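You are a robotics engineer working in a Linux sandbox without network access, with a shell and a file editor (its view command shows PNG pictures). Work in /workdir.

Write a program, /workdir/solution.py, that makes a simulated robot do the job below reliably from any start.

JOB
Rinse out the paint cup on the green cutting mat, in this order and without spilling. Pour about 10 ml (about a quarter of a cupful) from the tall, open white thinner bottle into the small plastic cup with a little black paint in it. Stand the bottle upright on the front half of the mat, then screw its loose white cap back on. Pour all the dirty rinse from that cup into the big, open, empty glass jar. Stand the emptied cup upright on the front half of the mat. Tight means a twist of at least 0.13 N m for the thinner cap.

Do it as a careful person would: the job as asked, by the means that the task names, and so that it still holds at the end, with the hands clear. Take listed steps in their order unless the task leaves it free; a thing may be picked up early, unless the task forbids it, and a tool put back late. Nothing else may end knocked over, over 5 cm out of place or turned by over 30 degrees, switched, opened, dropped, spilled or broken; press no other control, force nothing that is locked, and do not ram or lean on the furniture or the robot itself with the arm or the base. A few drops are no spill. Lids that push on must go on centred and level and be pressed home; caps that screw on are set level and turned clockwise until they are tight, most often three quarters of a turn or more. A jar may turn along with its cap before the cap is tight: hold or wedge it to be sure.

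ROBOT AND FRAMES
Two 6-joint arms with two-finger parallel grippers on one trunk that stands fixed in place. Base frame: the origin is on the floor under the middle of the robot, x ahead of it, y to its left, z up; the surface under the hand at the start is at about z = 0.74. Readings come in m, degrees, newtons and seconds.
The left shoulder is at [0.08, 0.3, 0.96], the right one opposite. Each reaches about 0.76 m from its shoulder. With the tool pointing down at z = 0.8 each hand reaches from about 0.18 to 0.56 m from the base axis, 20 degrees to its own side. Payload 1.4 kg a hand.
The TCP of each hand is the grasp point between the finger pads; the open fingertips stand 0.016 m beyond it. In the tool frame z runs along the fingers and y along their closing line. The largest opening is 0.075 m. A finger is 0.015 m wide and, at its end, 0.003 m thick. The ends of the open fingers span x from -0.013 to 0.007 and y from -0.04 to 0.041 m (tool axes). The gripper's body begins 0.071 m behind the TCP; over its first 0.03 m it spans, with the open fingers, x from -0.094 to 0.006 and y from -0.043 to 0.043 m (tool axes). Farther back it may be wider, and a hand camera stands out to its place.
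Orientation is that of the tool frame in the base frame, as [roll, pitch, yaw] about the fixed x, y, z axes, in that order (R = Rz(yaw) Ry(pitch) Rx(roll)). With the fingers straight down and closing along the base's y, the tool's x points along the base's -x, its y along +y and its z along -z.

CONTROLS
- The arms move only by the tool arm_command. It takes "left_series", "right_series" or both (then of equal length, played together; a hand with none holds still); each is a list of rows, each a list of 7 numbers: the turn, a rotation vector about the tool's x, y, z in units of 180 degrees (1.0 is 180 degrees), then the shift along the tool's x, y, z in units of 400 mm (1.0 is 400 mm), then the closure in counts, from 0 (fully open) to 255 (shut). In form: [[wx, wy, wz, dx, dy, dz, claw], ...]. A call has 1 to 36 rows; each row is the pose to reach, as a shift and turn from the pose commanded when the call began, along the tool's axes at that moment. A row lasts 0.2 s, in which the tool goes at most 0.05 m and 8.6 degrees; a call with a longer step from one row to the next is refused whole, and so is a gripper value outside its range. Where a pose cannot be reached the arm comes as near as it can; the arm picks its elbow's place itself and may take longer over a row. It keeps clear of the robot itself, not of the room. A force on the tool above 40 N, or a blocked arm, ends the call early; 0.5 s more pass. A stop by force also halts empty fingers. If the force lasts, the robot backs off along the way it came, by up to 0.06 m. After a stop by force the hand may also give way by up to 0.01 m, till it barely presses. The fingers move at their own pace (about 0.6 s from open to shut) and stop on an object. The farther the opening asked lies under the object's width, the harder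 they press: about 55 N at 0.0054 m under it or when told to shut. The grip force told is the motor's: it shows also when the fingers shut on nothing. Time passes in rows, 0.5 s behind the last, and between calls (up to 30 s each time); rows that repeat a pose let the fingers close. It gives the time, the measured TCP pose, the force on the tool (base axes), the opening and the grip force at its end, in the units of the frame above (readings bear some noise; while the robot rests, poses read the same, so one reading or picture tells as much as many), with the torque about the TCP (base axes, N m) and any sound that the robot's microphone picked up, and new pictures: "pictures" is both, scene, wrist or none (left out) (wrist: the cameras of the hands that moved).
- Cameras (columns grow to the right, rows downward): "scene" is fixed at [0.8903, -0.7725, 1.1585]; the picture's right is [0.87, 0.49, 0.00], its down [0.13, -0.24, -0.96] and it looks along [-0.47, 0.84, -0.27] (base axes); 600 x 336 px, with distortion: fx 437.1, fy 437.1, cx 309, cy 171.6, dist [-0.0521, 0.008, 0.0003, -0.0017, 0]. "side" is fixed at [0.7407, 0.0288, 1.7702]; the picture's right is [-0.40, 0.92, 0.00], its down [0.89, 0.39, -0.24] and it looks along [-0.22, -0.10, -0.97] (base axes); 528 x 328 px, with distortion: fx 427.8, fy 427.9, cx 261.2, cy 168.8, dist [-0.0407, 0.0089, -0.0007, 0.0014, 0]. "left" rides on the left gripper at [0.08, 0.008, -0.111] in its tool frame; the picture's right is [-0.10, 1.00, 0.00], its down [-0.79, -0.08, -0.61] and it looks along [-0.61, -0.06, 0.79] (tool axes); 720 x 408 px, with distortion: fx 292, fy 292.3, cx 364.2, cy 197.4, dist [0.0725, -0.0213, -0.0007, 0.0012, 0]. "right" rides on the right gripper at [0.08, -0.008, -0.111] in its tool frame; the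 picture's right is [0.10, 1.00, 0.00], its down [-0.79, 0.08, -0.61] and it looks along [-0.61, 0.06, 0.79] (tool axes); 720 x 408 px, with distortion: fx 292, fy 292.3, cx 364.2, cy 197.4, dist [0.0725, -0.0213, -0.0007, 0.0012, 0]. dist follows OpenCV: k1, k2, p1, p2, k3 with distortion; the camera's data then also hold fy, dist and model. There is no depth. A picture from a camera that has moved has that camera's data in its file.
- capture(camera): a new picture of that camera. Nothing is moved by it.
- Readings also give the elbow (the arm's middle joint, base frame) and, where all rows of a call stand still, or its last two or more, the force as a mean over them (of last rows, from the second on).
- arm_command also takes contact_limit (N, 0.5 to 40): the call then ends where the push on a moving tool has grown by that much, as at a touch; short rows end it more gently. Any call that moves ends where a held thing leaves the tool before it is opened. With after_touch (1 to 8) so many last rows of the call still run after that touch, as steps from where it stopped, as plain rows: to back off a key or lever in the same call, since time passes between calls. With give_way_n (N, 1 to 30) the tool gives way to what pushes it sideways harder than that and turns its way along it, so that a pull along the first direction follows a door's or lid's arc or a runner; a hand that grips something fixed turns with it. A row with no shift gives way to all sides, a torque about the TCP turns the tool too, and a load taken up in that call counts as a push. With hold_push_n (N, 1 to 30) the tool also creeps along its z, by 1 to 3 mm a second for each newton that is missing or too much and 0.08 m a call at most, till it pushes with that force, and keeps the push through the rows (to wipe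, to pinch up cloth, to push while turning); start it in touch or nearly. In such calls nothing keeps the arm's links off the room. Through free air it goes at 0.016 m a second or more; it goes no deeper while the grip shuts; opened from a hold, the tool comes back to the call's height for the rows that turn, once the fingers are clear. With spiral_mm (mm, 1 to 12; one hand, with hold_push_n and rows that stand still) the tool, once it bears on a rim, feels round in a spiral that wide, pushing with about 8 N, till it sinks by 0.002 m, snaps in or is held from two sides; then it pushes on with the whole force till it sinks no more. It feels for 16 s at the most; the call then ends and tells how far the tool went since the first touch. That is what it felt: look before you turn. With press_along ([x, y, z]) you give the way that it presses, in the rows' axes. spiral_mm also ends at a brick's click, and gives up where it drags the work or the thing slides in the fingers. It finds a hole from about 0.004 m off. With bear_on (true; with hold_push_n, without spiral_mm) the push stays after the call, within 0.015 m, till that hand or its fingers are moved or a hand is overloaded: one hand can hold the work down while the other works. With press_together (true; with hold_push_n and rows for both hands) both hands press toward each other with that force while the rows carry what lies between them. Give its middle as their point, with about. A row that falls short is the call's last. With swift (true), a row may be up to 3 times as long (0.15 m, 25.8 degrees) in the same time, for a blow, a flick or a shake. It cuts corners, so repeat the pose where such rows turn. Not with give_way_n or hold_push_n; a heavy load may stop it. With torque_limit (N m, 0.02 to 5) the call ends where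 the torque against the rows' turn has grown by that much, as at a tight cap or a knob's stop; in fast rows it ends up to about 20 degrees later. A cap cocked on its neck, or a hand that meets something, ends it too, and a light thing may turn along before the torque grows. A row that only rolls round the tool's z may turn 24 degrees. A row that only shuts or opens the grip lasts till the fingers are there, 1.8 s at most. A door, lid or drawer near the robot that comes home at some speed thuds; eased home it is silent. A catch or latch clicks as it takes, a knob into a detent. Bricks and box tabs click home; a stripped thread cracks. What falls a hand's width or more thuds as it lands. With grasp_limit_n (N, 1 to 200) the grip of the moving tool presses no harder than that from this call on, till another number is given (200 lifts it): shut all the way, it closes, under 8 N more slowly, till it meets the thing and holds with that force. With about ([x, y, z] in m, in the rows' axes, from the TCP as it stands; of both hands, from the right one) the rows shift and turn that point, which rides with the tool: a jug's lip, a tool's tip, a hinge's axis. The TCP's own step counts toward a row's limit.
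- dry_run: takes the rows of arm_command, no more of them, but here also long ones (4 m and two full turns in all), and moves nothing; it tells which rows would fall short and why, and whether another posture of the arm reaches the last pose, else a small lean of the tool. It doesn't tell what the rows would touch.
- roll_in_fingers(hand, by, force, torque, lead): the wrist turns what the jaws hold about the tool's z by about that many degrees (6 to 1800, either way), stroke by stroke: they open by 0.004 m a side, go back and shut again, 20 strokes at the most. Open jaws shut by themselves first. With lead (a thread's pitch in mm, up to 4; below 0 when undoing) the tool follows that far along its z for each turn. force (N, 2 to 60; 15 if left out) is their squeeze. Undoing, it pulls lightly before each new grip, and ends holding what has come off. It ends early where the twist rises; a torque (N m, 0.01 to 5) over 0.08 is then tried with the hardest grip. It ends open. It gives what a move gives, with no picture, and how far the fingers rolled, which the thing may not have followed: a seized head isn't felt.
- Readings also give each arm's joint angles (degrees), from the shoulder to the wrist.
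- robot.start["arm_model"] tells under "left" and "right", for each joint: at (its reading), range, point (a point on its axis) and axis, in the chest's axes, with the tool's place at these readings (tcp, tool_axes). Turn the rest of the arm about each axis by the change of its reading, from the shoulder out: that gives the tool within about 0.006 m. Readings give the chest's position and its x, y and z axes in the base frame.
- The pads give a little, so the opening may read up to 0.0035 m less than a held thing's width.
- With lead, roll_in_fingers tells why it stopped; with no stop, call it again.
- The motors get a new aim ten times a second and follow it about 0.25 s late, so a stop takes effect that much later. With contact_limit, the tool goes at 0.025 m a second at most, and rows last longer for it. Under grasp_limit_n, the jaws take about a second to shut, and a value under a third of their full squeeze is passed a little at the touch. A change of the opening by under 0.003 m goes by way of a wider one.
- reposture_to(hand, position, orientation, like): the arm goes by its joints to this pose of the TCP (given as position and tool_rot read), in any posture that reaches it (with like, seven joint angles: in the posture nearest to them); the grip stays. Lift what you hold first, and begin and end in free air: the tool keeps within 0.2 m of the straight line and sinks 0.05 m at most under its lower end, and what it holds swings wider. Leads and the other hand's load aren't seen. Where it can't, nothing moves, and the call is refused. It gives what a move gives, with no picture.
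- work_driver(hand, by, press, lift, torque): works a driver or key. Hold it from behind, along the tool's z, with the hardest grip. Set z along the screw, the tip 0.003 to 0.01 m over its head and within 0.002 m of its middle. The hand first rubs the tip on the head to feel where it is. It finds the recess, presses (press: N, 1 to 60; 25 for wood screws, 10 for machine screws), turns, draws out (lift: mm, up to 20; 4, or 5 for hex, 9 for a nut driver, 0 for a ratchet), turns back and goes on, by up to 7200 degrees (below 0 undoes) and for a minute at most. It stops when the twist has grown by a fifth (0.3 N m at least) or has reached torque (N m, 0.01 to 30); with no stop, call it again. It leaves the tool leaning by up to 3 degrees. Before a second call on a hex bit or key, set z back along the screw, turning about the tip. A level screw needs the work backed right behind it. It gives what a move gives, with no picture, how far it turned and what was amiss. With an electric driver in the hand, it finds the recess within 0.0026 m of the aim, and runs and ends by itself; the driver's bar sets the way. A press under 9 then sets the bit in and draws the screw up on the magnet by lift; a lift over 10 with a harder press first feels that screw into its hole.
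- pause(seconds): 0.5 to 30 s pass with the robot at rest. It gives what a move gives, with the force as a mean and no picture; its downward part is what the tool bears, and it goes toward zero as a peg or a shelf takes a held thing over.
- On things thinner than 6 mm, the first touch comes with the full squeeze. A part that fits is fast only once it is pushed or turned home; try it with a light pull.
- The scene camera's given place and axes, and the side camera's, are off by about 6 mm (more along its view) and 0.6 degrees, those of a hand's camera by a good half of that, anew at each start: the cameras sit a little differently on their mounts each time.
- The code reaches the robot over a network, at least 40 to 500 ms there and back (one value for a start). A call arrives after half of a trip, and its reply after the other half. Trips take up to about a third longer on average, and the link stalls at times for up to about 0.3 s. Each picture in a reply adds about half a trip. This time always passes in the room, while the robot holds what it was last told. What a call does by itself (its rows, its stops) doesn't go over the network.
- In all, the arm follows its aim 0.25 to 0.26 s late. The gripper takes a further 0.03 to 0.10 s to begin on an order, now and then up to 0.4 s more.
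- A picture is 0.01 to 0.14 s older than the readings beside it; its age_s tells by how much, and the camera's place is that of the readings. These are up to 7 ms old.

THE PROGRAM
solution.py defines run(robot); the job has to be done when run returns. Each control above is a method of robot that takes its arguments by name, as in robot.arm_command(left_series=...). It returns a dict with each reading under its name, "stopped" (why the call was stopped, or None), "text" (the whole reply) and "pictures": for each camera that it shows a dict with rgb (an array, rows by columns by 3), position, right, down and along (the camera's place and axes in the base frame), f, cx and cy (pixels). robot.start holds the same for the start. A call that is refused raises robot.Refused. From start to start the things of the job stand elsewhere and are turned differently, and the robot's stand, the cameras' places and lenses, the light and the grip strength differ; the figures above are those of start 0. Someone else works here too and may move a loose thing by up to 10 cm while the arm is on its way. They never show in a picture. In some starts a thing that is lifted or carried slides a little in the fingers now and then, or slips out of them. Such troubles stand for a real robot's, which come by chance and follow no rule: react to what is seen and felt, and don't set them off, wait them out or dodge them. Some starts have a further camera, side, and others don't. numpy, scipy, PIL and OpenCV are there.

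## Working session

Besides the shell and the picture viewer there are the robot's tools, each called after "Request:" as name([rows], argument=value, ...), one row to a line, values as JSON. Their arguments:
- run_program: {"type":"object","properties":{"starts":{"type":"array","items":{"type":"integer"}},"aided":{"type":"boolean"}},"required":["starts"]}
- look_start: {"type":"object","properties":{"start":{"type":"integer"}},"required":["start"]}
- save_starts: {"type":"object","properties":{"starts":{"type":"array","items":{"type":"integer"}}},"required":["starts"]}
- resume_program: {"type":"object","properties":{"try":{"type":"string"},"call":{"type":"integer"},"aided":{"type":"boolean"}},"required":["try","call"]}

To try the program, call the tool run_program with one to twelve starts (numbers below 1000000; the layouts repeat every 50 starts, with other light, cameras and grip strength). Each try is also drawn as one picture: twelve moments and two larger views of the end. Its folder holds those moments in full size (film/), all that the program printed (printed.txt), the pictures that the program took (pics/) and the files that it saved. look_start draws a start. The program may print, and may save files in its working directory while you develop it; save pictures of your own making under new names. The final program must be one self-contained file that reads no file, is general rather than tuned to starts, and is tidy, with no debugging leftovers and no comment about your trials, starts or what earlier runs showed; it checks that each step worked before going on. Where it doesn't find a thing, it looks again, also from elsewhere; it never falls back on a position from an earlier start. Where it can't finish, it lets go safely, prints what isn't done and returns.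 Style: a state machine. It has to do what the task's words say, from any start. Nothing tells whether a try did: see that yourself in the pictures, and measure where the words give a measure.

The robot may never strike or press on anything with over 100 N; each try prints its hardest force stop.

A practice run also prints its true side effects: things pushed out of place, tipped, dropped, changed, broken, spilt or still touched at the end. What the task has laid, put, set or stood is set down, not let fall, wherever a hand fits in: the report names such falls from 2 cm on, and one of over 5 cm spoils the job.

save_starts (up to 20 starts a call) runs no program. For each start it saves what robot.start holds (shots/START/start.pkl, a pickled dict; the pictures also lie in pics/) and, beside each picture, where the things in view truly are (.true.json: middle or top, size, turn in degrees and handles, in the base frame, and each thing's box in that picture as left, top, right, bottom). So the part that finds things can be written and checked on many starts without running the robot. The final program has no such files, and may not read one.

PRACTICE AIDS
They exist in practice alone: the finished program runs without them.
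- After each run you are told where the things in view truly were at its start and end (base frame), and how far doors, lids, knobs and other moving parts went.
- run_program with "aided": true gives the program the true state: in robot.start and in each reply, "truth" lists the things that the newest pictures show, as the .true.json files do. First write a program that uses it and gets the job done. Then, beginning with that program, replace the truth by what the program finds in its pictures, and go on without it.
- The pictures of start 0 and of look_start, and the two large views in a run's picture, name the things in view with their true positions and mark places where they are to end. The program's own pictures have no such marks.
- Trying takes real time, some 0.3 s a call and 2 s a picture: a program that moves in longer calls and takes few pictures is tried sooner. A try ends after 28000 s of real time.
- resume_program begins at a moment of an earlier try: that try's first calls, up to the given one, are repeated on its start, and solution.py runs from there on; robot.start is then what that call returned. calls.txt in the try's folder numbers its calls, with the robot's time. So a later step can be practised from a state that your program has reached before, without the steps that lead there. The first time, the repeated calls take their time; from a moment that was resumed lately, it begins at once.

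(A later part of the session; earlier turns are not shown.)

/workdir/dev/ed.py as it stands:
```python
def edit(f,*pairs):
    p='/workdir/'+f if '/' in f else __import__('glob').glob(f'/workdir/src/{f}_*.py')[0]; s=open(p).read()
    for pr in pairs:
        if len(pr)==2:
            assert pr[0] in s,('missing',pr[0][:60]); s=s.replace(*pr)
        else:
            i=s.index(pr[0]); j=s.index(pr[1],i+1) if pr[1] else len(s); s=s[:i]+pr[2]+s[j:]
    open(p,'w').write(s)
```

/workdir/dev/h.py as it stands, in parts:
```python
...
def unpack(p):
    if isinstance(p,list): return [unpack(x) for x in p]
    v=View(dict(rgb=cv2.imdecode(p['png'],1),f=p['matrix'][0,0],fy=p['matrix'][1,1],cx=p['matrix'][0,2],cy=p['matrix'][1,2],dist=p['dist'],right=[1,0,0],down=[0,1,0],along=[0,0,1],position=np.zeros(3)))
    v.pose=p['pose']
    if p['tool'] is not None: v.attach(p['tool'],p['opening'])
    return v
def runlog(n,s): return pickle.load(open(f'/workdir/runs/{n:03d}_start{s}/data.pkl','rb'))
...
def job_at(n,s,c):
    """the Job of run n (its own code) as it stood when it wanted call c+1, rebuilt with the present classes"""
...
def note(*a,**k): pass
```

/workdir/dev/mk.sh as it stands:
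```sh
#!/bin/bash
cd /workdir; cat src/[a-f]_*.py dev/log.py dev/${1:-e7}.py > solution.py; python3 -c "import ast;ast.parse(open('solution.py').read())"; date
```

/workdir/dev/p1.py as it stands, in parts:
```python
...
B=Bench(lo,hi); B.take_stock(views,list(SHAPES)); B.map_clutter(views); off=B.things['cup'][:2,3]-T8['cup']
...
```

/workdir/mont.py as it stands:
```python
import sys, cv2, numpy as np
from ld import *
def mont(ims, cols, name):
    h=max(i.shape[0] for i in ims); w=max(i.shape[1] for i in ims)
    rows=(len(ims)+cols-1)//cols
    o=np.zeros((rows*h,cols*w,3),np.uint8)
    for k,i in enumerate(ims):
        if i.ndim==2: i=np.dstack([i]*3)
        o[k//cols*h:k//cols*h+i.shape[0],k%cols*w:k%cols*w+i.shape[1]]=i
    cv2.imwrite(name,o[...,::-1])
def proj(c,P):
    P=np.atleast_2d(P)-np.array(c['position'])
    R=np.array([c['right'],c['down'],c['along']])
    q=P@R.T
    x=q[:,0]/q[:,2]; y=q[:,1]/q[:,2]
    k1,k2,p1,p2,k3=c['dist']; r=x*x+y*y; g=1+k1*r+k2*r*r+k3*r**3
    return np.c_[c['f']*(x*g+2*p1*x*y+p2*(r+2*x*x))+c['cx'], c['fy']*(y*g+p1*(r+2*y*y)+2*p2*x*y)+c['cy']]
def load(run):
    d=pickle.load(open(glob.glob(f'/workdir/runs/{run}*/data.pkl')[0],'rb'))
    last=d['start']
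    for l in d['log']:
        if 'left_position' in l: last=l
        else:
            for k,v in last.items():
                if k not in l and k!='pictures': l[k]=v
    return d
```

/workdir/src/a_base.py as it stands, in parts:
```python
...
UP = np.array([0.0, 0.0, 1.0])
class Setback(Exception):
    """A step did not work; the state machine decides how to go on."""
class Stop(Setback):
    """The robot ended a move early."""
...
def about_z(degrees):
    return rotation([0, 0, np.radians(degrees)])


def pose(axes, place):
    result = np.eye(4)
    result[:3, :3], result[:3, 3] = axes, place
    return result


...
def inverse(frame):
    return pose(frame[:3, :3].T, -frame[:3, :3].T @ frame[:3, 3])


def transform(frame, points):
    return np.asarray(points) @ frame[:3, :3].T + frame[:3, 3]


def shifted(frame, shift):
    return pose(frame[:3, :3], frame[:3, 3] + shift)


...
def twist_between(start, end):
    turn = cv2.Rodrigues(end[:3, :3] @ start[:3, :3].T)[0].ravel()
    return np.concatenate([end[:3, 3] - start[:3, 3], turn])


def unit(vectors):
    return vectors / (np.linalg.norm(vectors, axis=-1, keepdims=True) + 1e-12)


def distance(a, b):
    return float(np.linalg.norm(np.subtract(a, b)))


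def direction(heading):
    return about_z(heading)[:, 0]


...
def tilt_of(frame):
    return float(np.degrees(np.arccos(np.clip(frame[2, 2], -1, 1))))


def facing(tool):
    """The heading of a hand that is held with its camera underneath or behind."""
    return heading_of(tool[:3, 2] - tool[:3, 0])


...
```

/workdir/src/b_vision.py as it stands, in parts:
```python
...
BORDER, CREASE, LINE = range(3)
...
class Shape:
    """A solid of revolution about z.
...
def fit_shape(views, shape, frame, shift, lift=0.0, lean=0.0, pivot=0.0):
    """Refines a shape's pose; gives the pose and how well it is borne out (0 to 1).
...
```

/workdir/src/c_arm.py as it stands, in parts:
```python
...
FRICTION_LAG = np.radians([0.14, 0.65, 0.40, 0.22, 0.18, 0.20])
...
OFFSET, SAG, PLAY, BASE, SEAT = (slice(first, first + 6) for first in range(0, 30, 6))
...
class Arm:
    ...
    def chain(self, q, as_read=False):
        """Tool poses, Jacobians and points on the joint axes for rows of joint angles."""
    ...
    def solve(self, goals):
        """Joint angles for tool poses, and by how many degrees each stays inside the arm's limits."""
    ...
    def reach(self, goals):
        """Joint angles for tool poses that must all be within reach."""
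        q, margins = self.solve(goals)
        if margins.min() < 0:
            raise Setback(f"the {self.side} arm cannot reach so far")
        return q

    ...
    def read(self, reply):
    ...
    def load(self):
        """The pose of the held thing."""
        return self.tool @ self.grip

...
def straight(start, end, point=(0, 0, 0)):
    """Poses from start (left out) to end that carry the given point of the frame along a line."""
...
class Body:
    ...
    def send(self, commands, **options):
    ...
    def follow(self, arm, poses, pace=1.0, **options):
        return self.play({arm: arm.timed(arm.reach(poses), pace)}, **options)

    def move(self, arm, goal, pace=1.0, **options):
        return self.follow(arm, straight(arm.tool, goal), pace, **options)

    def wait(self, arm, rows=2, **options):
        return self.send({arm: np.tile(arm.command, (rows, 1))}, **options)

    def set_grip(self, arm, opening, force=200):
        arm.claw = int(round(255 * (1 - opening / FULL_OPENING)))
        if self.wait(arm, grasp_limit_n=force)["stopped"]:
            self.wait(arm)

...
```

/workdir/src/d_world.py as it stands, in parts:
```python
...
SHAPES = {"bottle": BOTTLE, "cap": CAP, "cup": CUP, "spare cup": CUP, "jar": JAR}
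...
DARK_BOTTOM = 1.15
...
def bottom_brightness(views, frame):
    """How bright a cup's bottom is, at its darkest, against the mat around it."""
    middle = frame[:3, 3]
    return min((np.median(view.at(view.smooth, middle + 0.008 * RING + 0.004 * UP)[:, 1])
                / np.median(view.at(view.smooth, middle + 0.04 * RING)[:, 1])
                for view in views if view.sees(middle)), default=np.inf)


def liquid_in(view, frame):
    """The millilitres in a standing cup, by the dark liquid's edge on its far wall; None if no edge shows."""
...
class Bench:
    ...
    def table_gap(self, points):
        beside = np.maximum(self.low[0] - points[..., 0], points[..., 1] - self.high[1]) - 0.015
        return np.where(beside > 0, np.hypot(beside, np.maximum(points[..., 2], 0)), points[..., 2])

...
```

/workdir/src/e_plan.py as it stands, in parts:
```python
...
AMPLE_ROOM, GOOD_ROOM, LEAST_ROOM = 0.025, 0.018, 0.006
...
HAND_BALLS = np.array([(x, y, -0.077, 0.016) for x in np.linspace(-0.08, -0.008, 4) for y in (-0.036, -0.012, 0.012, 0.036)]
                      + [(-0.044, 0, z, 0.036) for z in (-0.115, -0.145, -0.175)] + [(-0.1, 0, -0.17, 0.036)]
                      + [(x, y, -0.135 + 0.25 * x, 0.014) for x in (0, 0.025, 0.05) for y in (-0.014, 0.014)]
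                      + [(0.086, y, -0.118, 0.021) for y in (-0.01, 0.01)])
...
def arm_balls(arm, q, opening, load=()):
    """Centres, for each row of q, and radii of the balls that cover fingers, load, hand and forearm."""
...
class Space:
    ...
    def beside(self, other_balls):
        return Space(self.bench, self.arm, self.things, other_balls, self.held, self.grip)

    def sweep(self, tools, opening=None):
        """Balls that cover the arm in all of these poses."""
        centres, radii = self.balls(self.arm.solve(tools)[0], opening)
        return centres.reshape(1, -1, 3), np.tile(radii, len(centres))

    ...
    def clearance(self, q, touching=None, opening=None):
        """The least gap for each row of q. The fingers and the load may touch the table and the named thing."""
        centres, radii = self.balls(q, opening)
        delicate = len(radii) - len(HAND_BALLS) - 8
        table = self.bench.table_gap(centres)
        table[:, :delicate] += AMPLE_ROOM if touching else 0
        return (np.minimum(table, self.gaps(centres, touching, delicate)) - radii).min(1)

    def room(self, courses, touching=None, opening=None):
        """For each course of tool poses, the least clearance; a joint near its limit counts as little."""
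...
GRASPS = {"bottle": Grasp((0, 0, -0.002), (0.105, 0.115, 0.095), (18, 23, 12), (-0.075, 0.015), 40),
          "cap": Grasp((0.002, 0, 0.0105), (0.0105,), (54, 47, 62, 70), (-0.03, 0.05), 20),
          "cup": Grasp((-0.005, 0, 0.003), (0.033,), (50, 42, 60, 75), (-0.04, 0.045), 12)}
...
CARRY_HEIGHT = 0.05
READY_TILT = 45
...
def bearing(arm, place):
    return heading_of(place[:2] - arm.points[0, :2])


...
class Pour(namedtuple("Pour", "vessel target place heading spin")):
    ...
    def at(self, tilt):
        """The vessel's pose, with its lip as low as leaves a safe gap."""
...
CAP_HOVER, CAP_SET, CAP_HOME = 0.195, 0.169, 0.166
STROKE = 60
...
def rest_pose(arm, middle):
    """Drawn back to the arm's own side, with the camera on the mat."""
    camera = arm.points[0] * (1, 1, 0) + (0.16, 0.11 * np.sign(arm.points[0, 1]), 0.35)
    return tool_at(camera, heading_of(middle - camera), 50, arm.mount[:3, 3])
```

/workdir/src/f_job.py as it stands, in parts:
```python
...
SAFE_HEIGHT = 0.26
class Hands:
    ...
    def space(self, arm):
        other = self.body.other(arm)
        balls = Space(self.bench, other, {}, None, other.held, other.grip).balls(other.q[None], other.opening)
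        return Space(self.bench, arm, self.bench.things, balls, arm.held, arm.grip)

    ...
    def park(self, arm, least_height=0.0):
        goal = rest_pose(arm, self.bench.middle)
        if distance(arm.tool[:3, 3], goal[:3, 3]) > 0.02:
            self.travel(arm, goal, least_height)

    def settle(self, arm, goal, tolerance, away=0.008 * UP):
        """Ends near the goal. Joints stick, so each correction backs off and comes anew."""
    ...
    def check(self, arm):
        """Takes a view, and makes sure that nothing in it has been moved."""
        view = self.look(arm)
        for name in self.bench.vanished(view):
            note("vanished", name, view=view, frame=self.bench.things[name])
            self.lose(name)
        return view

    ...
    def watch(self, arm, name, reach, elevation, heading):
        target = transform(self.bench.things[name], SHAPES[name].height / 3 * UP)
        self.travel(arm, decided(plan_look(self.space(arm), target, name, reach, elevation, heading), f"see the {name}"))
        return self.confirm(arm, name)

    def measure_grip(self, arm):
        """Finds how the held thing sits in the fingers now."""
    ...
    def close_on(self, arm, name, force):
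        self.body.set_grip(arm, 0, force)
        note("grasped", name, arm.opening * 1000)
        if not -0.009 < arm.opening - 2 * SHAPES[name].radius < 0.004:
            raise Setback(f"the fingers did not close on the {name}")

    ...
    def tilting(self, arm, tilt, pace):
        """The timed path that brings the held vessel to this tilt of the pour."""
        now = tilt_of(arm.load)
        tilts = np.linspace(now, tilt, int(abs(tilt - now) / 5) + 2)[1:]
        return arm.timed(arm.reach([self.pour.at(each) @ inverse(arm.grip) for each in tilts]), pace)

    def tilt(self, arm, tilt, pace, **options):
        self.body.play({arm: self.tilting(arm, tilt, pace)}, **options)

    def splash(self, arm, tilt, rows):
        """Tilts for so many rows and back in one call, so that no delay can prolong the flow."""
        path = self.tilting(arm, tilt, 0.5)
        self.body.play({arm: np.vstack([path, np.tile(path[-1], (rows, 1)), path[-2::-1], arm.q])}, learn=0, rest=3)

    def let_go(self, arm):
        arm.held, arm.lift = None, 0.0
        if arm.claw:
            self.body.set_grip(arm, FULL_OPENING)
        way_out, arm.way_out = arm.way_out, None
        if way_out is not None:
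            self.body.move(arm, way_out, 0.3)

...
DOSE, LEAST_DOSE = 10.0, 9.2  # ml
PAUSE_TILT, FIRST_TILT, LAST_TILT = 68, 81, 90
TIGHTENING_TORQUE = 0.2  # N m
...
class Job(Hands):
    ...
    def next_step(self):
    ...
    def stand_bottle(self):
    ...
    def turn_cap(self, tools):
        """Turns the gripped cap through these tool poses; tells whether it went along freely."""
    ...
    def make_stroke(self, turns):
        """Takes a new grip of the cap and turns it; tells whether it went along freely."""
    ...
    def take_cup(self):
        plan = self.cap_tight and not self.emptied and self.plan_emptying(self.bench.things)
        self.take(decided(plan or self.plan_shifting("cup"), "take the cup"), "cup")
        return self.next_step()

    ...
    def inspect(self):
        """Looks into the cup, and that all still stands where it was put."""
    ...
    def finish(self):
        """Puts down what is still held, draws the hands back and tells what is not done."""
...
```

View /workdir/v/a.png

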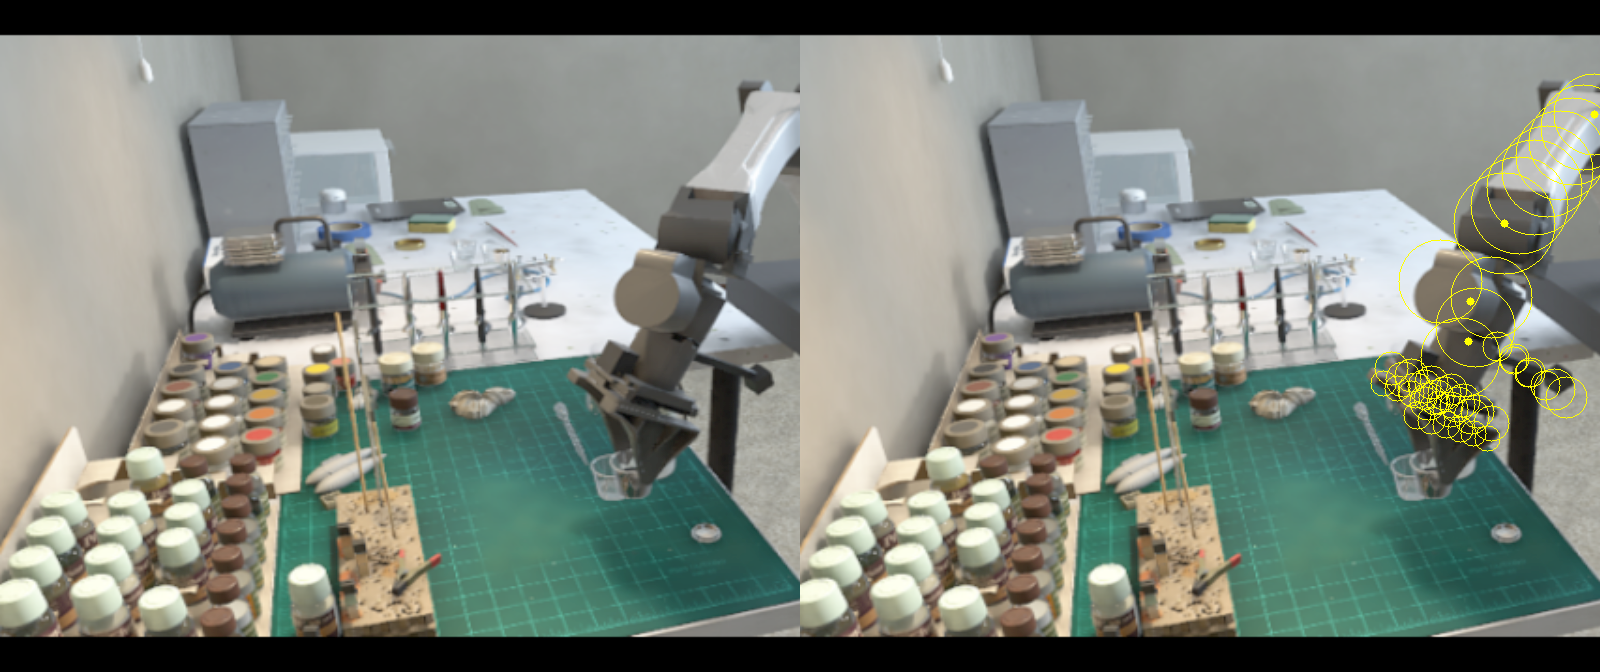

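```bash
cd /workdir && python3 - <<'E'
import sys; sys.path.insert(0,'dev')
from ed import edit
edit('b',
("BOTTLE = Shape([","NECK = Shape(",'''BOTTLE_BODY = [(30.3, 5), (30.3, 137), (29, 143), (26.2, 149), (21.5, 154), (14.3, 159), (12.9, 164)]
FOOT_AND_LABEL = [(29.3, 2, 0, 70, BORDER), (30, 82.3, 0, 65, CREASE), (30, 137, 0, 65, CREASE)]
BOTTLE = Shape(BOTTLE_BODY + [(12.5, 178)], FOOT_AND_LABEL + [(12.3, 178.3, 0, 180, CREASE)], 0.003)
CAPPED_BOTTLE = Shape(BOTTLE_BODY + [(14, 164.8), (15.2, 165.6), (15.2, 182)],
                      FOOT_AND_LABEL + [(15, 182, 0, 180, CREASE)], 0.003)
'''))
edit('c',
("        low, high = self.limits.copy()\n","        low, high = self.limits + (np.maximum(self.terms[OFFSET], 0), np.minimum(self.terms[OFFSET], 0))\n"),
("    def send(self, commands, **options):","    def follow(",'''    def send(self, commands, **options):
        """Sends rows of joint commands; raises Stop if the robot does not play them out."""
        series = {arm.side + "_series": arm.rows(rows) for arm, rows in commands.items()}
        try:
            reply = self.robot.arm_command(**series, **options)
        except self.robot.Refused as refusal:
            for arm in commands:
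                arm.command = arm.reading.copy()
            raise Setback(f"a move was refused ({refusal})") from refusal
        for arm in self.arms:
            arm.read(reply)
        stop = reply["stopped"]
        for arm, rows in commands.items():
            arm.command = np.array(arm.reading if reply["stopped"] else rows[-1])
            if not reply["stopped"] and f"{arm.side} hand out of reach" in reply["text"]:
                arm.command = arm.reading + FRICTION_LAG * arm.sliding
                if np.abs(arm.command - rows[-1]).max() > np.radians(2.5):
                    stop = f"the {arm.side} arm fell short"
        if stop:
            raise Stop(stop)
        return reply

    def play(self, paths, learn=0.5, rest=0, **options):
        """Plays timed paths. The share learn of a miss at their end is made up for from then on."""
        count = max(map(len, paths.values())) + rest
        paths = {arm: np.pad(path, ((0, count - len(path)), (0, 0)), "edge") for arm, path in paths.items()}
        commands = {arm: arm.commands(path) for arm, path in paths.items()}
        for first in range(0, count, 36):
            reply = self.send({arm: rows[first:first + 36] for arm, rows in commands.items()}, **options)
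        for arm, path in paths.items():
            arm.command += learn * np.clip(arm.q - path[-1], -0.02, 0.02)
        return reply

    def inch(self, arm, joints, axes, shift):
        """Shifts the tool a little along some axes by as many joints; friction holds the other joints still."""
        steps = np.zeros(6)
        steps[joints] = np.linalg.solve(arm.chain(arm.q[None])[1][0][np.ix_(axes, joints)], shift)
        steps = np.where(np.abs(steps) < np.radians(0.06), 0, np.clip(steps, -0.05, 0.05))
        sliding = np.where(steps, np.sign(steps), arm.sliding)
        start = arm.command + 0.8 * FRICTION_LAG * (sliding - arm.sliding)
        arm.sliding = sliding
        self.send({arm: np.linspace(start, start + steps, 2 + int(np.linalg.norm(shift) / 0.0015))})

'''),
("        if self.wait(arm, grasp_limit_n=force)[\"stopped\"]:\n            self.wait(arm)\n","        try:\n            self.wait(arm, grasp_limit_n=force)\n        except Stop:\n            self.wait(arm)\n"))
edit('d',
("    contrast = (np.clip((above - below) / (above + below), -0.3, 0.3) * weights).sum(1) / (weights.sum(1) + 8)\n",
 "    # A level that lies mostly behind the near rim gets the benefit of the doubt.\n    contrast = ((np.clip((above - below) / (above + below), -0.3, 0.3) * weights).sum(1) + 0.5) / (weights.sum(1) + 8)\n"))
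edit('e',
("def finger_balls(opening):","FOREARM_RADII = np.array([0.045, 0.045, 0.045, 0.048, 0.053, 0.06, 0.068, 0.072])\nUPPER_ARM_RADII = np.array([0.075, 0.06, 0.055, 0.055])\n\n\ndef finger_balls(opening):"),
("0.01)])\n\n\nFOREARM","0.01)])\nFOREARM"),
("fingers, load, hand and forearm.","fingers, load, hand and arm."),
("    forearm = np.linspace(","class Space:",'''    forearm = np.linspace(joints[:, 3], joints[:, 2], len(FOREARM_RADII), axis=1)
    upper_arm = np.linspace(joints[:, 2], joints[:, 1], len(UPPER_ARM_RADII), endpoint=False, axis=1)
    return np.concatenate([hand, forearm, upper_arm], 1), np.concatenate([local[:, 3], FOREARM_RADII, UPPER_ARM_RADII])


'''),
("        delicate = len(radii) - len(HAND_BALLS) - 8\n        table = self.bench.table_gap(centres)\n",
 "        hand = len(radii) - len(FOREARM_RADII) - len(UPPER_ARM_RADII)\n        delicate = hand - len(HAND_BALLS)\n        table = self.bench.table_gap(centres)\n        table[:, :hand] = np.minimum(table[:, :hand], centres[:, :hand, 0] - TRUNK_FRONT)\n"),
("# Balls (x, y, z, radius) that","TRUNK_FRONT = 0.11\n# Balls (x, y, z, radius) that"),
("distance_upper_bound=0.12","distance_upper_bound=0.17"),
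("    def route(self, goal, least_height=0.0):","# ------",'''    def detour(self, goal, back, height, bulge):
        """Joint angles and margins of a way that draws back, rises to a height, crosses over and comes down.

        Midway it bulges out from the shoulder. A held thing is kept upright on it.
        """
        arm, start = self.arm, self.arm.tool
        outward = [direction(bearing(arm, end[:3, 3])) for end in (start, goal)]
        first, last = (shifted(end, max(0, height - end[2, 3]) * UP - back * out) for end, out in zip((start, goal), outward))
        rise, crossing, descent = straight(start, first), straight(first, last), straight(last, goal)
        if self.held or bulge:
            arc = bulge * np.sin(np.linspace(0, np.pi, len(crossing) + 1)[1:])
            return arm.solve(rise + [shifted(tool, out * unit(sum(outward))) for tool, out in zip(crossing, arc)] + descent)
        q, margins = arm.solve(rise + descent)
        return np.insert(q, len(rise), np.linspace(q[len(rise) - 1], q[len(rise)], 30), 0), margins

    def route(self, goal, least_height=0.0):
        """Joint angles along a free way to the tool pose, as direct as it can be; if possible, over least_height."""
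        def length(detour):
            back, height, bulge = detour
            return back + height + abs(bulge) + 20 * max(0, least_height - height)

        arm, ends = self.arm, np.array([self.arm.tool[:3, 3], goal[:3, 3]])
        end_gaps = self.clearance(np.vstack([arm.q, arm.reach(goal)]))
        heights = np.append(np.arange(ends[:, 2].min(), 0.42, 0.02), 0.42)
        best, least_lack = None, 0.01
        for detour in sorted(itertools.product((0, 0.07, 0.14), heights, (0, -0.05, 0.05, -0.11, 0.11)), key=length):
            route, margins = self.detour(goal, *detour)
            if margins[1:].min() < 0:
                continue
            # Near a tight end the way may be as tight, but it has to open up from there.
            from_ends = np.linalg.norm(arm.chain(route)[0][:, None, :3, 3] - ends, axis=-1)
            wanted = np.minimum((end_gaps + 0.2 * from_ends).min(1) - 0.006, GOOD_ROOM)
            lack = (wanted - self.clearance(route)).max()
            if lack < least_lack:
                best, least_lack = route, lack
            if lack < 0:
                break
        if best is None:
            raise Setback(f"there is no free way for the {arm.side} arm")
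        return best


'''),
("READY_TILT = 45\n","READY_TILT = 64\n"),("np.interp(tilt, (READY_TILT, 70)","np.interp(tilt, (40, READY_TILT)"),
("range(READY_TILT, 100, 9)]) @ inverse(pourer.grip)","np.linspace(READY_TILT, 92, 5)]) @ inverse(pourer.grip)"),
("    return plan_look(space.beside(pourer.sweep(tools[-3:])), pour.place + 0.012 * UP, \"cup\", 0.27, elevation,\n                     pour.heading + 180, pourer.sweep(tools))",
 "    return plan_look(space.beside(pourer.sweep(tools)), pour.place + 0.012 * UP, \"cup\", 0.25, elevation, pour.heading + 180)"),
("def plan_look(space, target, subject, reach, elevation, heading, passing=None):","    options =",'''def plan_look(space, target, subject, reach, elevation, heading):
    """A pose, near the one asked for, from which the camera has a free sight of the subject at the target."""
'''),
("space.beside(passing or space.other_balls).room(tools[:, None])","space.room(tools[:, None])"),
("range(-60, 61, 15), (15, 24))))","range(-60, 61, 15), (15, 24, 4))))"),
("elevation=51","elevation=53"))
edit('f',
("            return fit_shape([view], SHAPES[name], self.bench.things[name], 0.003, 0.0004 if view.on_grid else 0.002)\n",
 "            return max((fit_shape([view], shape, self.bench.things[name], 0.003, 0.0004 if view.on_grid else 0.002)\n                        for shape in [SHAPES[name]] + [CAPPED_BOTTLE] * (name == \"bottle\")), key=lambda result: result[1])\n"),
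("    def splash(self, arm, tilt, rows):","    def let_go(",'''    def splash(self, arm, tilt):
        """Tilts the bottle for a moment and back in one call, so that no delay can prolong the flow."""
        path, ready = self.tilting(arm, tilt, 0.5), arm.reach(self.pour.at(READY_TILT) @ inverse(arm.grip))
        if self.space(arm).clearance(path, "cup").min() < 0.002:
            raise Setback("there is no more room to tilt the bottle")
        way_back = path[::-1] + np.linspace(0, ready[0] - path[0], len(path))
        self.body.play({arm: np.vstack([path, path[-1], path[-1], way_back])}, learn=0, rest=3)

'''),
("PAUSE_TILT, FIRST_TILT, LAST_TILT = 68, 81, 90\n","FIRST_TILT, LAST_TILT = 82, 90\n"),
("        self.tilt(arm, PAUSE_TILT, 0.4)\n",""),
("+ CARRY_HEIGHT)\n        self.tilt(arm, READY_TILT, 0.6)\n        self.measure_grip(arm)\n","+ CARRY_HEIGHT)\n        self.check(watcher)\n        for tilt in (35, READY_TILT):\n            self.tilt(arm, tilt, 0.6)\n            self.measure_grip(arm)\n"),
("(51, 55, 47)","(53, 57, 50)"),
("        self.poured = True\n        self.tilt(arm, READY_TILT, 0.6)\n","        self.poured = True\n"),
("        tilt, rows, amount = FIRST_TILT, 4, self","        tilt, amount = FIRST_TILT, self"),
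('            note("splash", tilt, rows)\n            self.splash(arm, tilt, rows)\n','            note("splash", tilt, 0)\n            self.splash(arm, tilt)\n'),
("            if gain < 1.0:\n","    def stand_bottle(",'''            # The flow grows with the square of the tilt beyond its onset, which rises as the bottle empties.
            gain, wanted = max(gain, 0), np.clip(DOSE - amount, 0, 2.6)
            tilt += 0.35 * (np.sqrt(wanted) - np.sqrt(gain)) + 0.065 * gain

'''),
("    def set_cap_on(self):","    def turn_cap(",'''    def steer_cap(self, arm, place):
        """Brings the held cap over the place by the wrist alone; ends early if it sinks over the neck."""
        for _ in range(6):
            miss = (place - arm.load[:3, 3])[:2]
            note("steer", miss * 1000, arm.load[2, 3] * 1000, arm.force[2])
            if np.linalg.norm(miss) < 0.0004 or arm.load[2, 3] < CAP_CAUGHT:
                break
            self.body.inch(arm, WRIST, [0, 1], 0.8 * miss)

    def feel_for_neck(self, arm, neck):
        """Lowers the cap lightly; if it bears on the rim, slides it about. Tells whether it sank over the neck."""
        self.body.inch(arm, SHOULDER, [2], [-0.003])
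        self.steer_cap(arm, neck)
        for _ in range(2):
            if arm.load[2, 3] > CAP_CAUGHT:
                self.body.inch(arm, SHOULDER, [2], [CAP_CAUGHT - 0.001 - arm.load[2, 3]])
        for aside, ahead in SEARCH_PATTERN:
            if arm.load[2, 3] < CAP_CAUGHT:
                break
            self.steer_cap(arm, neck + about_z(facing(arm.tool)) @ (ahead, aside, 0))
        note("felt", (arm.load[:3, 3] - neck) * 1000)
        return arm.load[2, 3] < CAP_CAUGHT

    def set_cap_on(self):
        """Sets the cap level on the neck and starts it on its thread."""
        body, arm, heading = self.body, self.capping.arm, self.capping.heading
        neck = self.bench.things["bottle"][:3, 3]

        def tool(place, height, turn=0):
            release = inverse(arm.grip)
            return pose(about_z(heading - turn - facing(release)), [*place[:2], height]) @ release

        for _ in range(2):
            self.settle(arm, tool(neck, BOTTLE.height + 0.009), 0.003)
            if self.feel_for_neck(arm, neck):
                arm.lift = -3
                body.move(arm, tool(arm.load[:3, 3], CAP_SET - 0.001), 0.04, learn=0)
                view = self.measure_grip(arm)
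                note("seat", (arm.load[:3, 3] - neck) * 1000, tilt_of(arm.load), arm.force, view=view, frame=arm.load)
            if arm.load[2, 3] < CAP_SET + 0.003 and tilt_of(arm.load) < 7:
                turns = [tool(neck, CAP_SET - 0.002, turn) for turn in range(0, STROKE + 1, 5)]
                self.cap_turn = 0
                if self.turn_cap(turns[1:]):
                    arm.lift = 0.0
                    body.move(arm, tool(neck, CAP_SET, STROKE), 0.1, learn=0)
                    self.cap_on, arm.held = True, None
                    return self.tighten_cap
                body.move(arm, turns[0], 0.5, learn=0)
            arm.lift = 0.0
            body.move(arm, shifted(arm.tool, (CAP_HOVER - arm.load[2, 3]) * UP), 0.15, learn=0)
            self.measure_grip(arm)
        raise Setback("the cap does not go onto the neck")

'''),
("    def turn_cap(self, tools):","    def make_stroke(",'''    def turn_cap(self, tools):
        """Turns the gripped cap through these tool poses; tells whether it went along freely."""
        arm = self.capping.arm
        start = arm.tool
        try:
            self.body.follow(arm, tools, 0.7, learn=0, torque_limit=TIGHTENING_TORQUE)
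            return True
        except Stop as stop:
            note("stop", str(stop)[:17])
            if "torque" not in str(stop):
                raise
            return False
        finally:
            self.cap_turn = max(0, self.cap_turn - np.degrees(twist_between(start, arm.tool)[5]))
            note("stroke", self.cap_turn, (transform(arm.tool, GRASPS["cap"].point) - self.bench.things["bottle"][:3, 3]) * 1000, arm.torque[2], self.capping.hold.arm.torque[2])

'''),
('self.close_on(arm, "cap", GRASPS["cap"].force)','self.close_on(arm, "cap", TURNING_GRIP)'),
("        arm.way_out = shifted(arm.tool, 0.03 * UP)\n        self.let_go(arm)\n        view","    def take_cup(",'''        if self.cap_turn < LEAST_CAP_TURN:
            for _ in range(int(self.cap_turn / STROKE) + 2):
                self.make_stroke(range(STROKE, -1, -5))
            raise Setback("the cap bound before it was home, and has been turned back")
        self.cap_tight = True
        for step in (self.let_go, self.park):
            step(arm)
            step(hold.arm)
        return self.next_step()

'''),
("        self.body.set_grip(arm, 0.045)\n","        arm.way_out = shifted(first, 0.03 * UP)\n        self.body.set_grip(arm, 0.045)\n"),
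("TIGHTENING_TORQUE = 0.2  # N m\n",'''TIGHTENING_TORQUE = 0.2  # N m
TURNING_GRIP = 20  # N; with this squeeze the fingers slip before they could strip the thread
LEAST_CAP_TURN = 220
SHOULDER, WRIST = [1], [3, 4]
# Where the cap is slid to in search of the neck: to the side and ahead. Sight is least sure about the distance.
SEARCH_PATTERN = 0.0011 * np.array([(aside, ahead) for aside in (0, 1, -1) for ahead in (-1, -2, -3, 0, 1, 2, 3)])
'''),
("        self.setbacks = 0\n","        self.cap_turn = self.setbacks = 0\n"))
edit('e',("when it hovers over the neck, is set on it and is screwed home.\nCAP_HOVER, CAP_SET, CAP_HOME = 0.195, 0.169, 0.166","when it hovers over the neck, has caught on it, is set on it and is screwed home.\nCAP_HOVER, CAP_CAUGHT, CAP_SET, CAP_HOME = 0.195, 0.175, 0.169, 0.166"),
("(-0.03, 0.05), 20),","(-0.03, 0.05), 40),"))
E
cd dev; cat > m10.py <<'E'
from h import *
j=job_at(15,10,316); arm=j.body.right; sp=j.space(arm)
t=time.time(); r=sp.route(j.pour.at(0)@inverse(arm.grip)); print(time.time()-t,(sp.clearance(r)[::2]*1000).round(),arm.chain(r)[0][::4,:3,3].round(2).tolist())
j=job_at(15,10,333); arm=j.body.left; sp=j.space(arm); print(sp.clearance(arm.q[None]))
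t=time.time()
try: r=sp.route(rest_pose(arm,j.bench.middle),SAFE_HEIGHT); print(time.time()-t,(sp.clearance(r)[::2]*1000).round())
except Setback as e: print(e,time.time()-t)
for s in (1,10):
    print([None if (a:=liquid_in(unpack(l['view']),l['frame'])) is None else round(a,1) for l in runlog(15,s)['log'] if l['label']=='level'])
E
python3 m10.py; cat p1.py
```

```text
0.19628500938415527 [34. 44. 54. 67. 55. 50. 40. 32. 29. 33. 45. 66. 52. 50. 31. 11.] [[0.47, 0.07, 0.09], [0.47, 0.07, 0.15], [0.48, 0.05, 0.18], [0.49, 0.0, 0.18], [0.5, -0.05, 0.18], [0.48, -0.11, 0.18], [0.46, -0.18, 0.18], [0.44, -0.23, 0.17]]
[-0.03108384]
1.3243098258972168 [-31. -31.  -7.   2.   5.  11.  19.  34.  51.  71.  92.  92.  89.  85.  78.  71.  67.]
[4.1, 3.7, 4.1, 3.7, 3.8, 4.4, 4.5, 4.4, 3.3, 3.6, 3.3, 4.6, 4.3, 4.3, 4.0, 4.2, 4.2, 4.0, 5.0, 4.6, 8.9, 14.1]
[4.0, 4.1, 4.0, 3.9, 4.0, 4.1, 4.1, 3.7, 3.6, 3.9, 4.0, 3.9, 4.2, 4.5, 3.2, 4.2, 5.0, 5.8, 0.3, 6.8, 7.2, 6.6, 7.4, 7.2, 7.2, 7.4, 8.0, 8.5, 9.7, 9.4, 15.7]
from h import *
import copy
def survey2(i):
    d=pickle.load(open(f'/workdir/runs/007_start{i}/data.pkl','rb')); b=Body(Fake(d['start'])); views=[]
    for arm in b.arms:
        arm.mount=fit_mount([r['pictures'][arm.side] for r in d['replies']],inverse(arm.chain(arm.reading[None],True)[0][0])@View(d['start']['pictures'][arm.side]).pose)
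        for r in d['replies']: arm.read(r); views.append(b.look(arm,r['pictures'][arm.side]))
    return b,views
b,views=survey2(8); T8=tr(8); lo,hi=mat_bounds(views)
B=Bench(lo,hi); B.take_stock(views,list(SHAPES)); B.map_clutter(views); off=B.things['cup'][:2,3]-T8['cup']
def layout(i):
    T=tr(i); sh=T['mat']-T8['mat']-off; c=copy.copy(B); c.low=lo+sh; c.high=hi+sh; c.corner=B.corner+np.r_[sh,0]
    c.things={n:standing(T[n.split()[0]]) for n in SHAPES}; return c,T
for a in b.arms: a.terms[:]=0; a.reading=a.home
def m(c): return '  - ' if c is None else f'{c.merit*1000:4.0f}'
if __name__=='__main__':
  for i in range(0,50,2):
    c,T=layout(i); t=time.time(); L,R=(Space(c,a,c.things) for a in b.arms)
    if i<3:
        for a in b.arms: p=rest_pose(a,np.r_[T['mat'],0]); q,mg=a.solve(p); print(p[:3,3].round(2),np.degrees(q).round(),mg)
    g=plan_take_and_pour(L,'bottle','cup',b.right); H=L.holding('bottle',inverse(g.value.tool)@c.things['bottle'])
    p=plan_pour(H,'cup',b.right).value; w=plan_watch(Space(c,b.right,H.things),H,p)
    if w: ray=c.things['cup'][:3,3]+0.012*UP-(w.value@b.right.mount)[:3,3]
    print(i,T['mat'],'bottle',m(g),round(tilt_of(g.value.tool)-90),round(g.value.tool[2,3],3),p.heading,round(p.spin+heading_of(g.value.tool[:3,2])),'watch',m(w),w and (round(float(np.linalg.norm(ray)),2),round(np.degrees(np.arcsin(-unit(ray)[2]))),round(heading_of(ray))),round(time.time()-t,1))
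```

```bash
cd /workdir && python3 - <<'E'
import sys; sys.path.insert(0,'dev')
from ed import edit
edit('e',("[0.045, 0.045, 0.045, 0.048, 0.053, 0.06, 0.068, 0.072]","[0.045, 0.045, 0.045, 0.047, 0.05, 0.055, 0.06, 0.063]"),("[0.075, 0.06, 0.055, 0.055]","[0.063, 0.055, 0.05, 0.05]"))
E
cd dev; python3 m10.py | sed -n 2p; python3 p1.py
```

```text
[-0.03108384]
[0.29 0.29 0.32] [[-16. -19. 104.  78.  53. -65.]] [9.78307504]
[ 0.32 -0.32  0.32] [[-18. -18. 105.  69.  57. -50.]] [19.22564168]
0 [ 0.59 -0.1 ] bottle   17 23 0.114 240 45 watch   17 (0.33, 37, 75) 9.5
[0.28 0.29 0.32] [[-16. -19. 104.  81.  52. -69.]] [6.80797311]
[ 0.31 -0.31  0.32] [[-17. -18. 105.  71.  56. -55.]] [16.63582829]
2 [ 0.54 -0.1 ] bottle   16 12 0.115 240 45 watch   16 (0.33, 45, 60) 13.3
4 [ 0.54 -0.1 ] bottle   18 18 0.104 240 45 watch   18 (0.33, 45, 75) 1.1
6 [ 0.54 -0.1 ] bottle   16 12 0.115 240 45 watch   16 (0.33, 45, 60) 13.0
8 [ 0.49 -0.1 ] bottle   18 18 0.114 240 45 watch   18 (0.33, 45, 75) 0.6
10 [ 0.49 -0.1 ] bottle   17 12 0.115 250 45 watch   17 (0.38, 53, 70) 13.9
12 [ 0.54 -0.15] bottle   16 12 0.115 230 45 watch   16 (0.37, 53, 50) 12.0
14 [ 0.49 -0.1 ] bottle   18 18 0.114 240 45 watch   18 (0.33, 45, 75) 0.5
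16 [ 0.54 -0.1 ] bottle   16 12 0.115 240 45 watch   16 (0.33, 45, 60) 11.6
18 [ 0.54 -0.1 ] bottle   16 12 0.115 240 45 watch   16 (0.33, 45, 60) 11.6
20 [ 0.49 -0.15] bottle   20 18 0.104 270 60 watch   20 (0.33, 45, 90) 0.6
22 [ 0.54 -0.1 ] bottle   20 18 0.104 250 60 watch   20 (0.33, 45, 70) 0.5
24 [ 0.49 -0.05] bottle   19 18 0.114 260 60 watch   19 (0.29, 37, 80) 0.7
26 [ 0.54 -0.05] bottle   17 18 0.104 250 45 watch   17 (0.38, 45, 70) 8.4
28 [ 0.49 -0.1 ] bottle   18 18 0.104 240 45 watch   18 (0.33, 45, 75) 1.4
30 [ 0.54 -0.1 ] bottle   18 12 0.115 240 45 watch   19 (0.29, 45, 75) 7.3
32 [ 0.54 -0.1 ] bottle   16 12 0.115 240 45 watch   16 (0.33, 45, 60) 11.1
34 [ 0.54 -0.1 ] bottle   19 18 0.114 250 60 watch   19 (0.33, 45, 70) 0.5
36 [ 0.59 -0.15] bottle   18 18 0.114 250 60 watch   19 (0.33, 45, 70) 1.1
38 [ 0.54 -0.05] bottle   17 12 0.115 250 45 watch   17 (0.38, 45, 70) 11.1
40 [ 0.54 -0.05] bottle   18 18 0.104 250 45 watch   18 (0.29, 37, 85) 8.6
42 [ 0.54 -0.1 ] bottle   16 12 0.115 240 45 watch   16 (0.33, 45, 60) 11.7
44 [ 0.49 -0.1 ] bottle   20 18 0.104 260 60 watch   20 (0.33, 45, 80) 0.6
46 [ 0.49 -0.15] bottle   20 18 0.104 240 60 watch   20 (0.33, 45, 60) 0.6
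48 [ 0.54 -0.15] bottle   18 18 0.114 240 45 watch   18 (0.33, 45, 75) 0.8
```

```bash
cd /workdir && python3 - <<'E'
import sys; sys.path.insert(0,'dev')
from ed import edit
edit('e',("(0, -16, -8, 8, 16)","(0, -12, -6, 6, 14)"),("elevation=53","elevation=54"))
edit('f',("(53, 57, 50)","(54, 57, 49)"),
("    def take_bottle(self):\n",'''    def look_into_cup(self):
        """The millilitres in the cup (None if unclear), and whether its bottom is dark."""
        place = self.bench.things["cup"][:3, 3]
        arm = min(self.body.arms, key=lambda arm: distance(arm.points[0], place))
        view = self.watch(arm, "cup", 0.2, 57, bearing(arm, place))
        self.park(arm)
        frame = self.bench.things["cup"]
        note("left", liquid_in(view, frame), bottom_brightness([view], frame), view=view, frame=frame)
        return liquid_in(view, frame), bottom_brightness([view], frame) < DARK_BOTTOM

    def measure_paint(self):
        amount, dark = self.look_into_cup()
        if amount is None or not dark:
            self.bench.doubted.add("cup")
            raise Setback("no paint is seen in the cup")
        self.paint = amount
        return self.next_step()

    def take_bottle(self):
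'''),
("        self.paint = amount if self.paint is None else self.paint\n",""),
("    def next_step(self):\n","    def next_step(self):\n        if self.paint is None:\n            return self.measure_paint\n"),
("    def inspect(self):","    def finish(",'''    def inspect(self):
        """Looks that the cup is empty, and that all still stands where it was put."""
        amount, dark = self.look_into_cup()
        self.emptied = not (dark and amount)
        for arm in self.body.arms:
            self.check(arm)
        return None if self.emptied else self.take_cup

'''))
E
cd dev; python3 - <<'E'
from h import *
b=job_at(15,10,333).body
A,ra=arm_balls(b.left,b.left.q[None],b.left.opening); B,rb=arm_balls(b.right,b.right.q[None],b.right.opening)
D=np.linalg.norm(A[0][:,None]-B[0][None],axis=-1)-ra[:,None]-rb[None]; i,j=np.unravel_index(D.argmin(),D.shape); print(D.min(),i,j,len(ra),A[0,i],B[0,j],ra[i],rb[j]); print(b.left.tool.round(2))
E
python3 p1.py | awk '{print $1,$(NF-3),$(NF-2),$NF}' | tr '\n' ';'; ./mk.sh
```

```text
0.022761088264307977 60 94 100 [ 0.20723465 -0.06118286  0.29196058] [ 0.25222959 -0.10667926  0.3671888 ] 0.016 0.06
[[-0.6   0.57  0.56  0.22]
 [ 0.42  0.82 -0.39 -0.03]
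 [-0.68  0.01 -0.73  0.18]
 [ 0.    0.    0.    1.  ]]
[0.29 78. 53. [9.78307504];[ 69. 57. [19.22564168];0 (0.38, 42, 9.0;[0.28 81. 52. [6.80797311];[ 71. 56. [16.63582829];2 (0.38, 48, 11.9;4 (0.38, 48, 8.8;6 (0.38, 48, 12.0;8 (0.33, 42, 1.2;10 (0.38, 48, 13.0;12 (0.33, 48, 12.2;14 (0.29, 42, 0.7;16 (0.38, 48, 11.8;18 (0.38, 48, 11.7;20 (0.29, 42, 0.6;22 (0.33, 42, 0.5;24 (0.33, 42, 0.7;26 (0.38, 42, 8.4;28 (0.33, 42, 8.1;30 (0.33, 42, 7.0;32 (0.38, 48, 12.0;34 (0.33, 42, 0.5;36 (0.33, 42, 1.2;38 (0.33, 42, 6.9;40 (0.33, 42, 9.5;42 (0.38, 48, 12.8;44 (0.33, 42, 0.6;46 (0.33, 48, 0.6;48 (0.33, 42, 7.4;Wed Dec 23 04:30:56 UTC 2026
```

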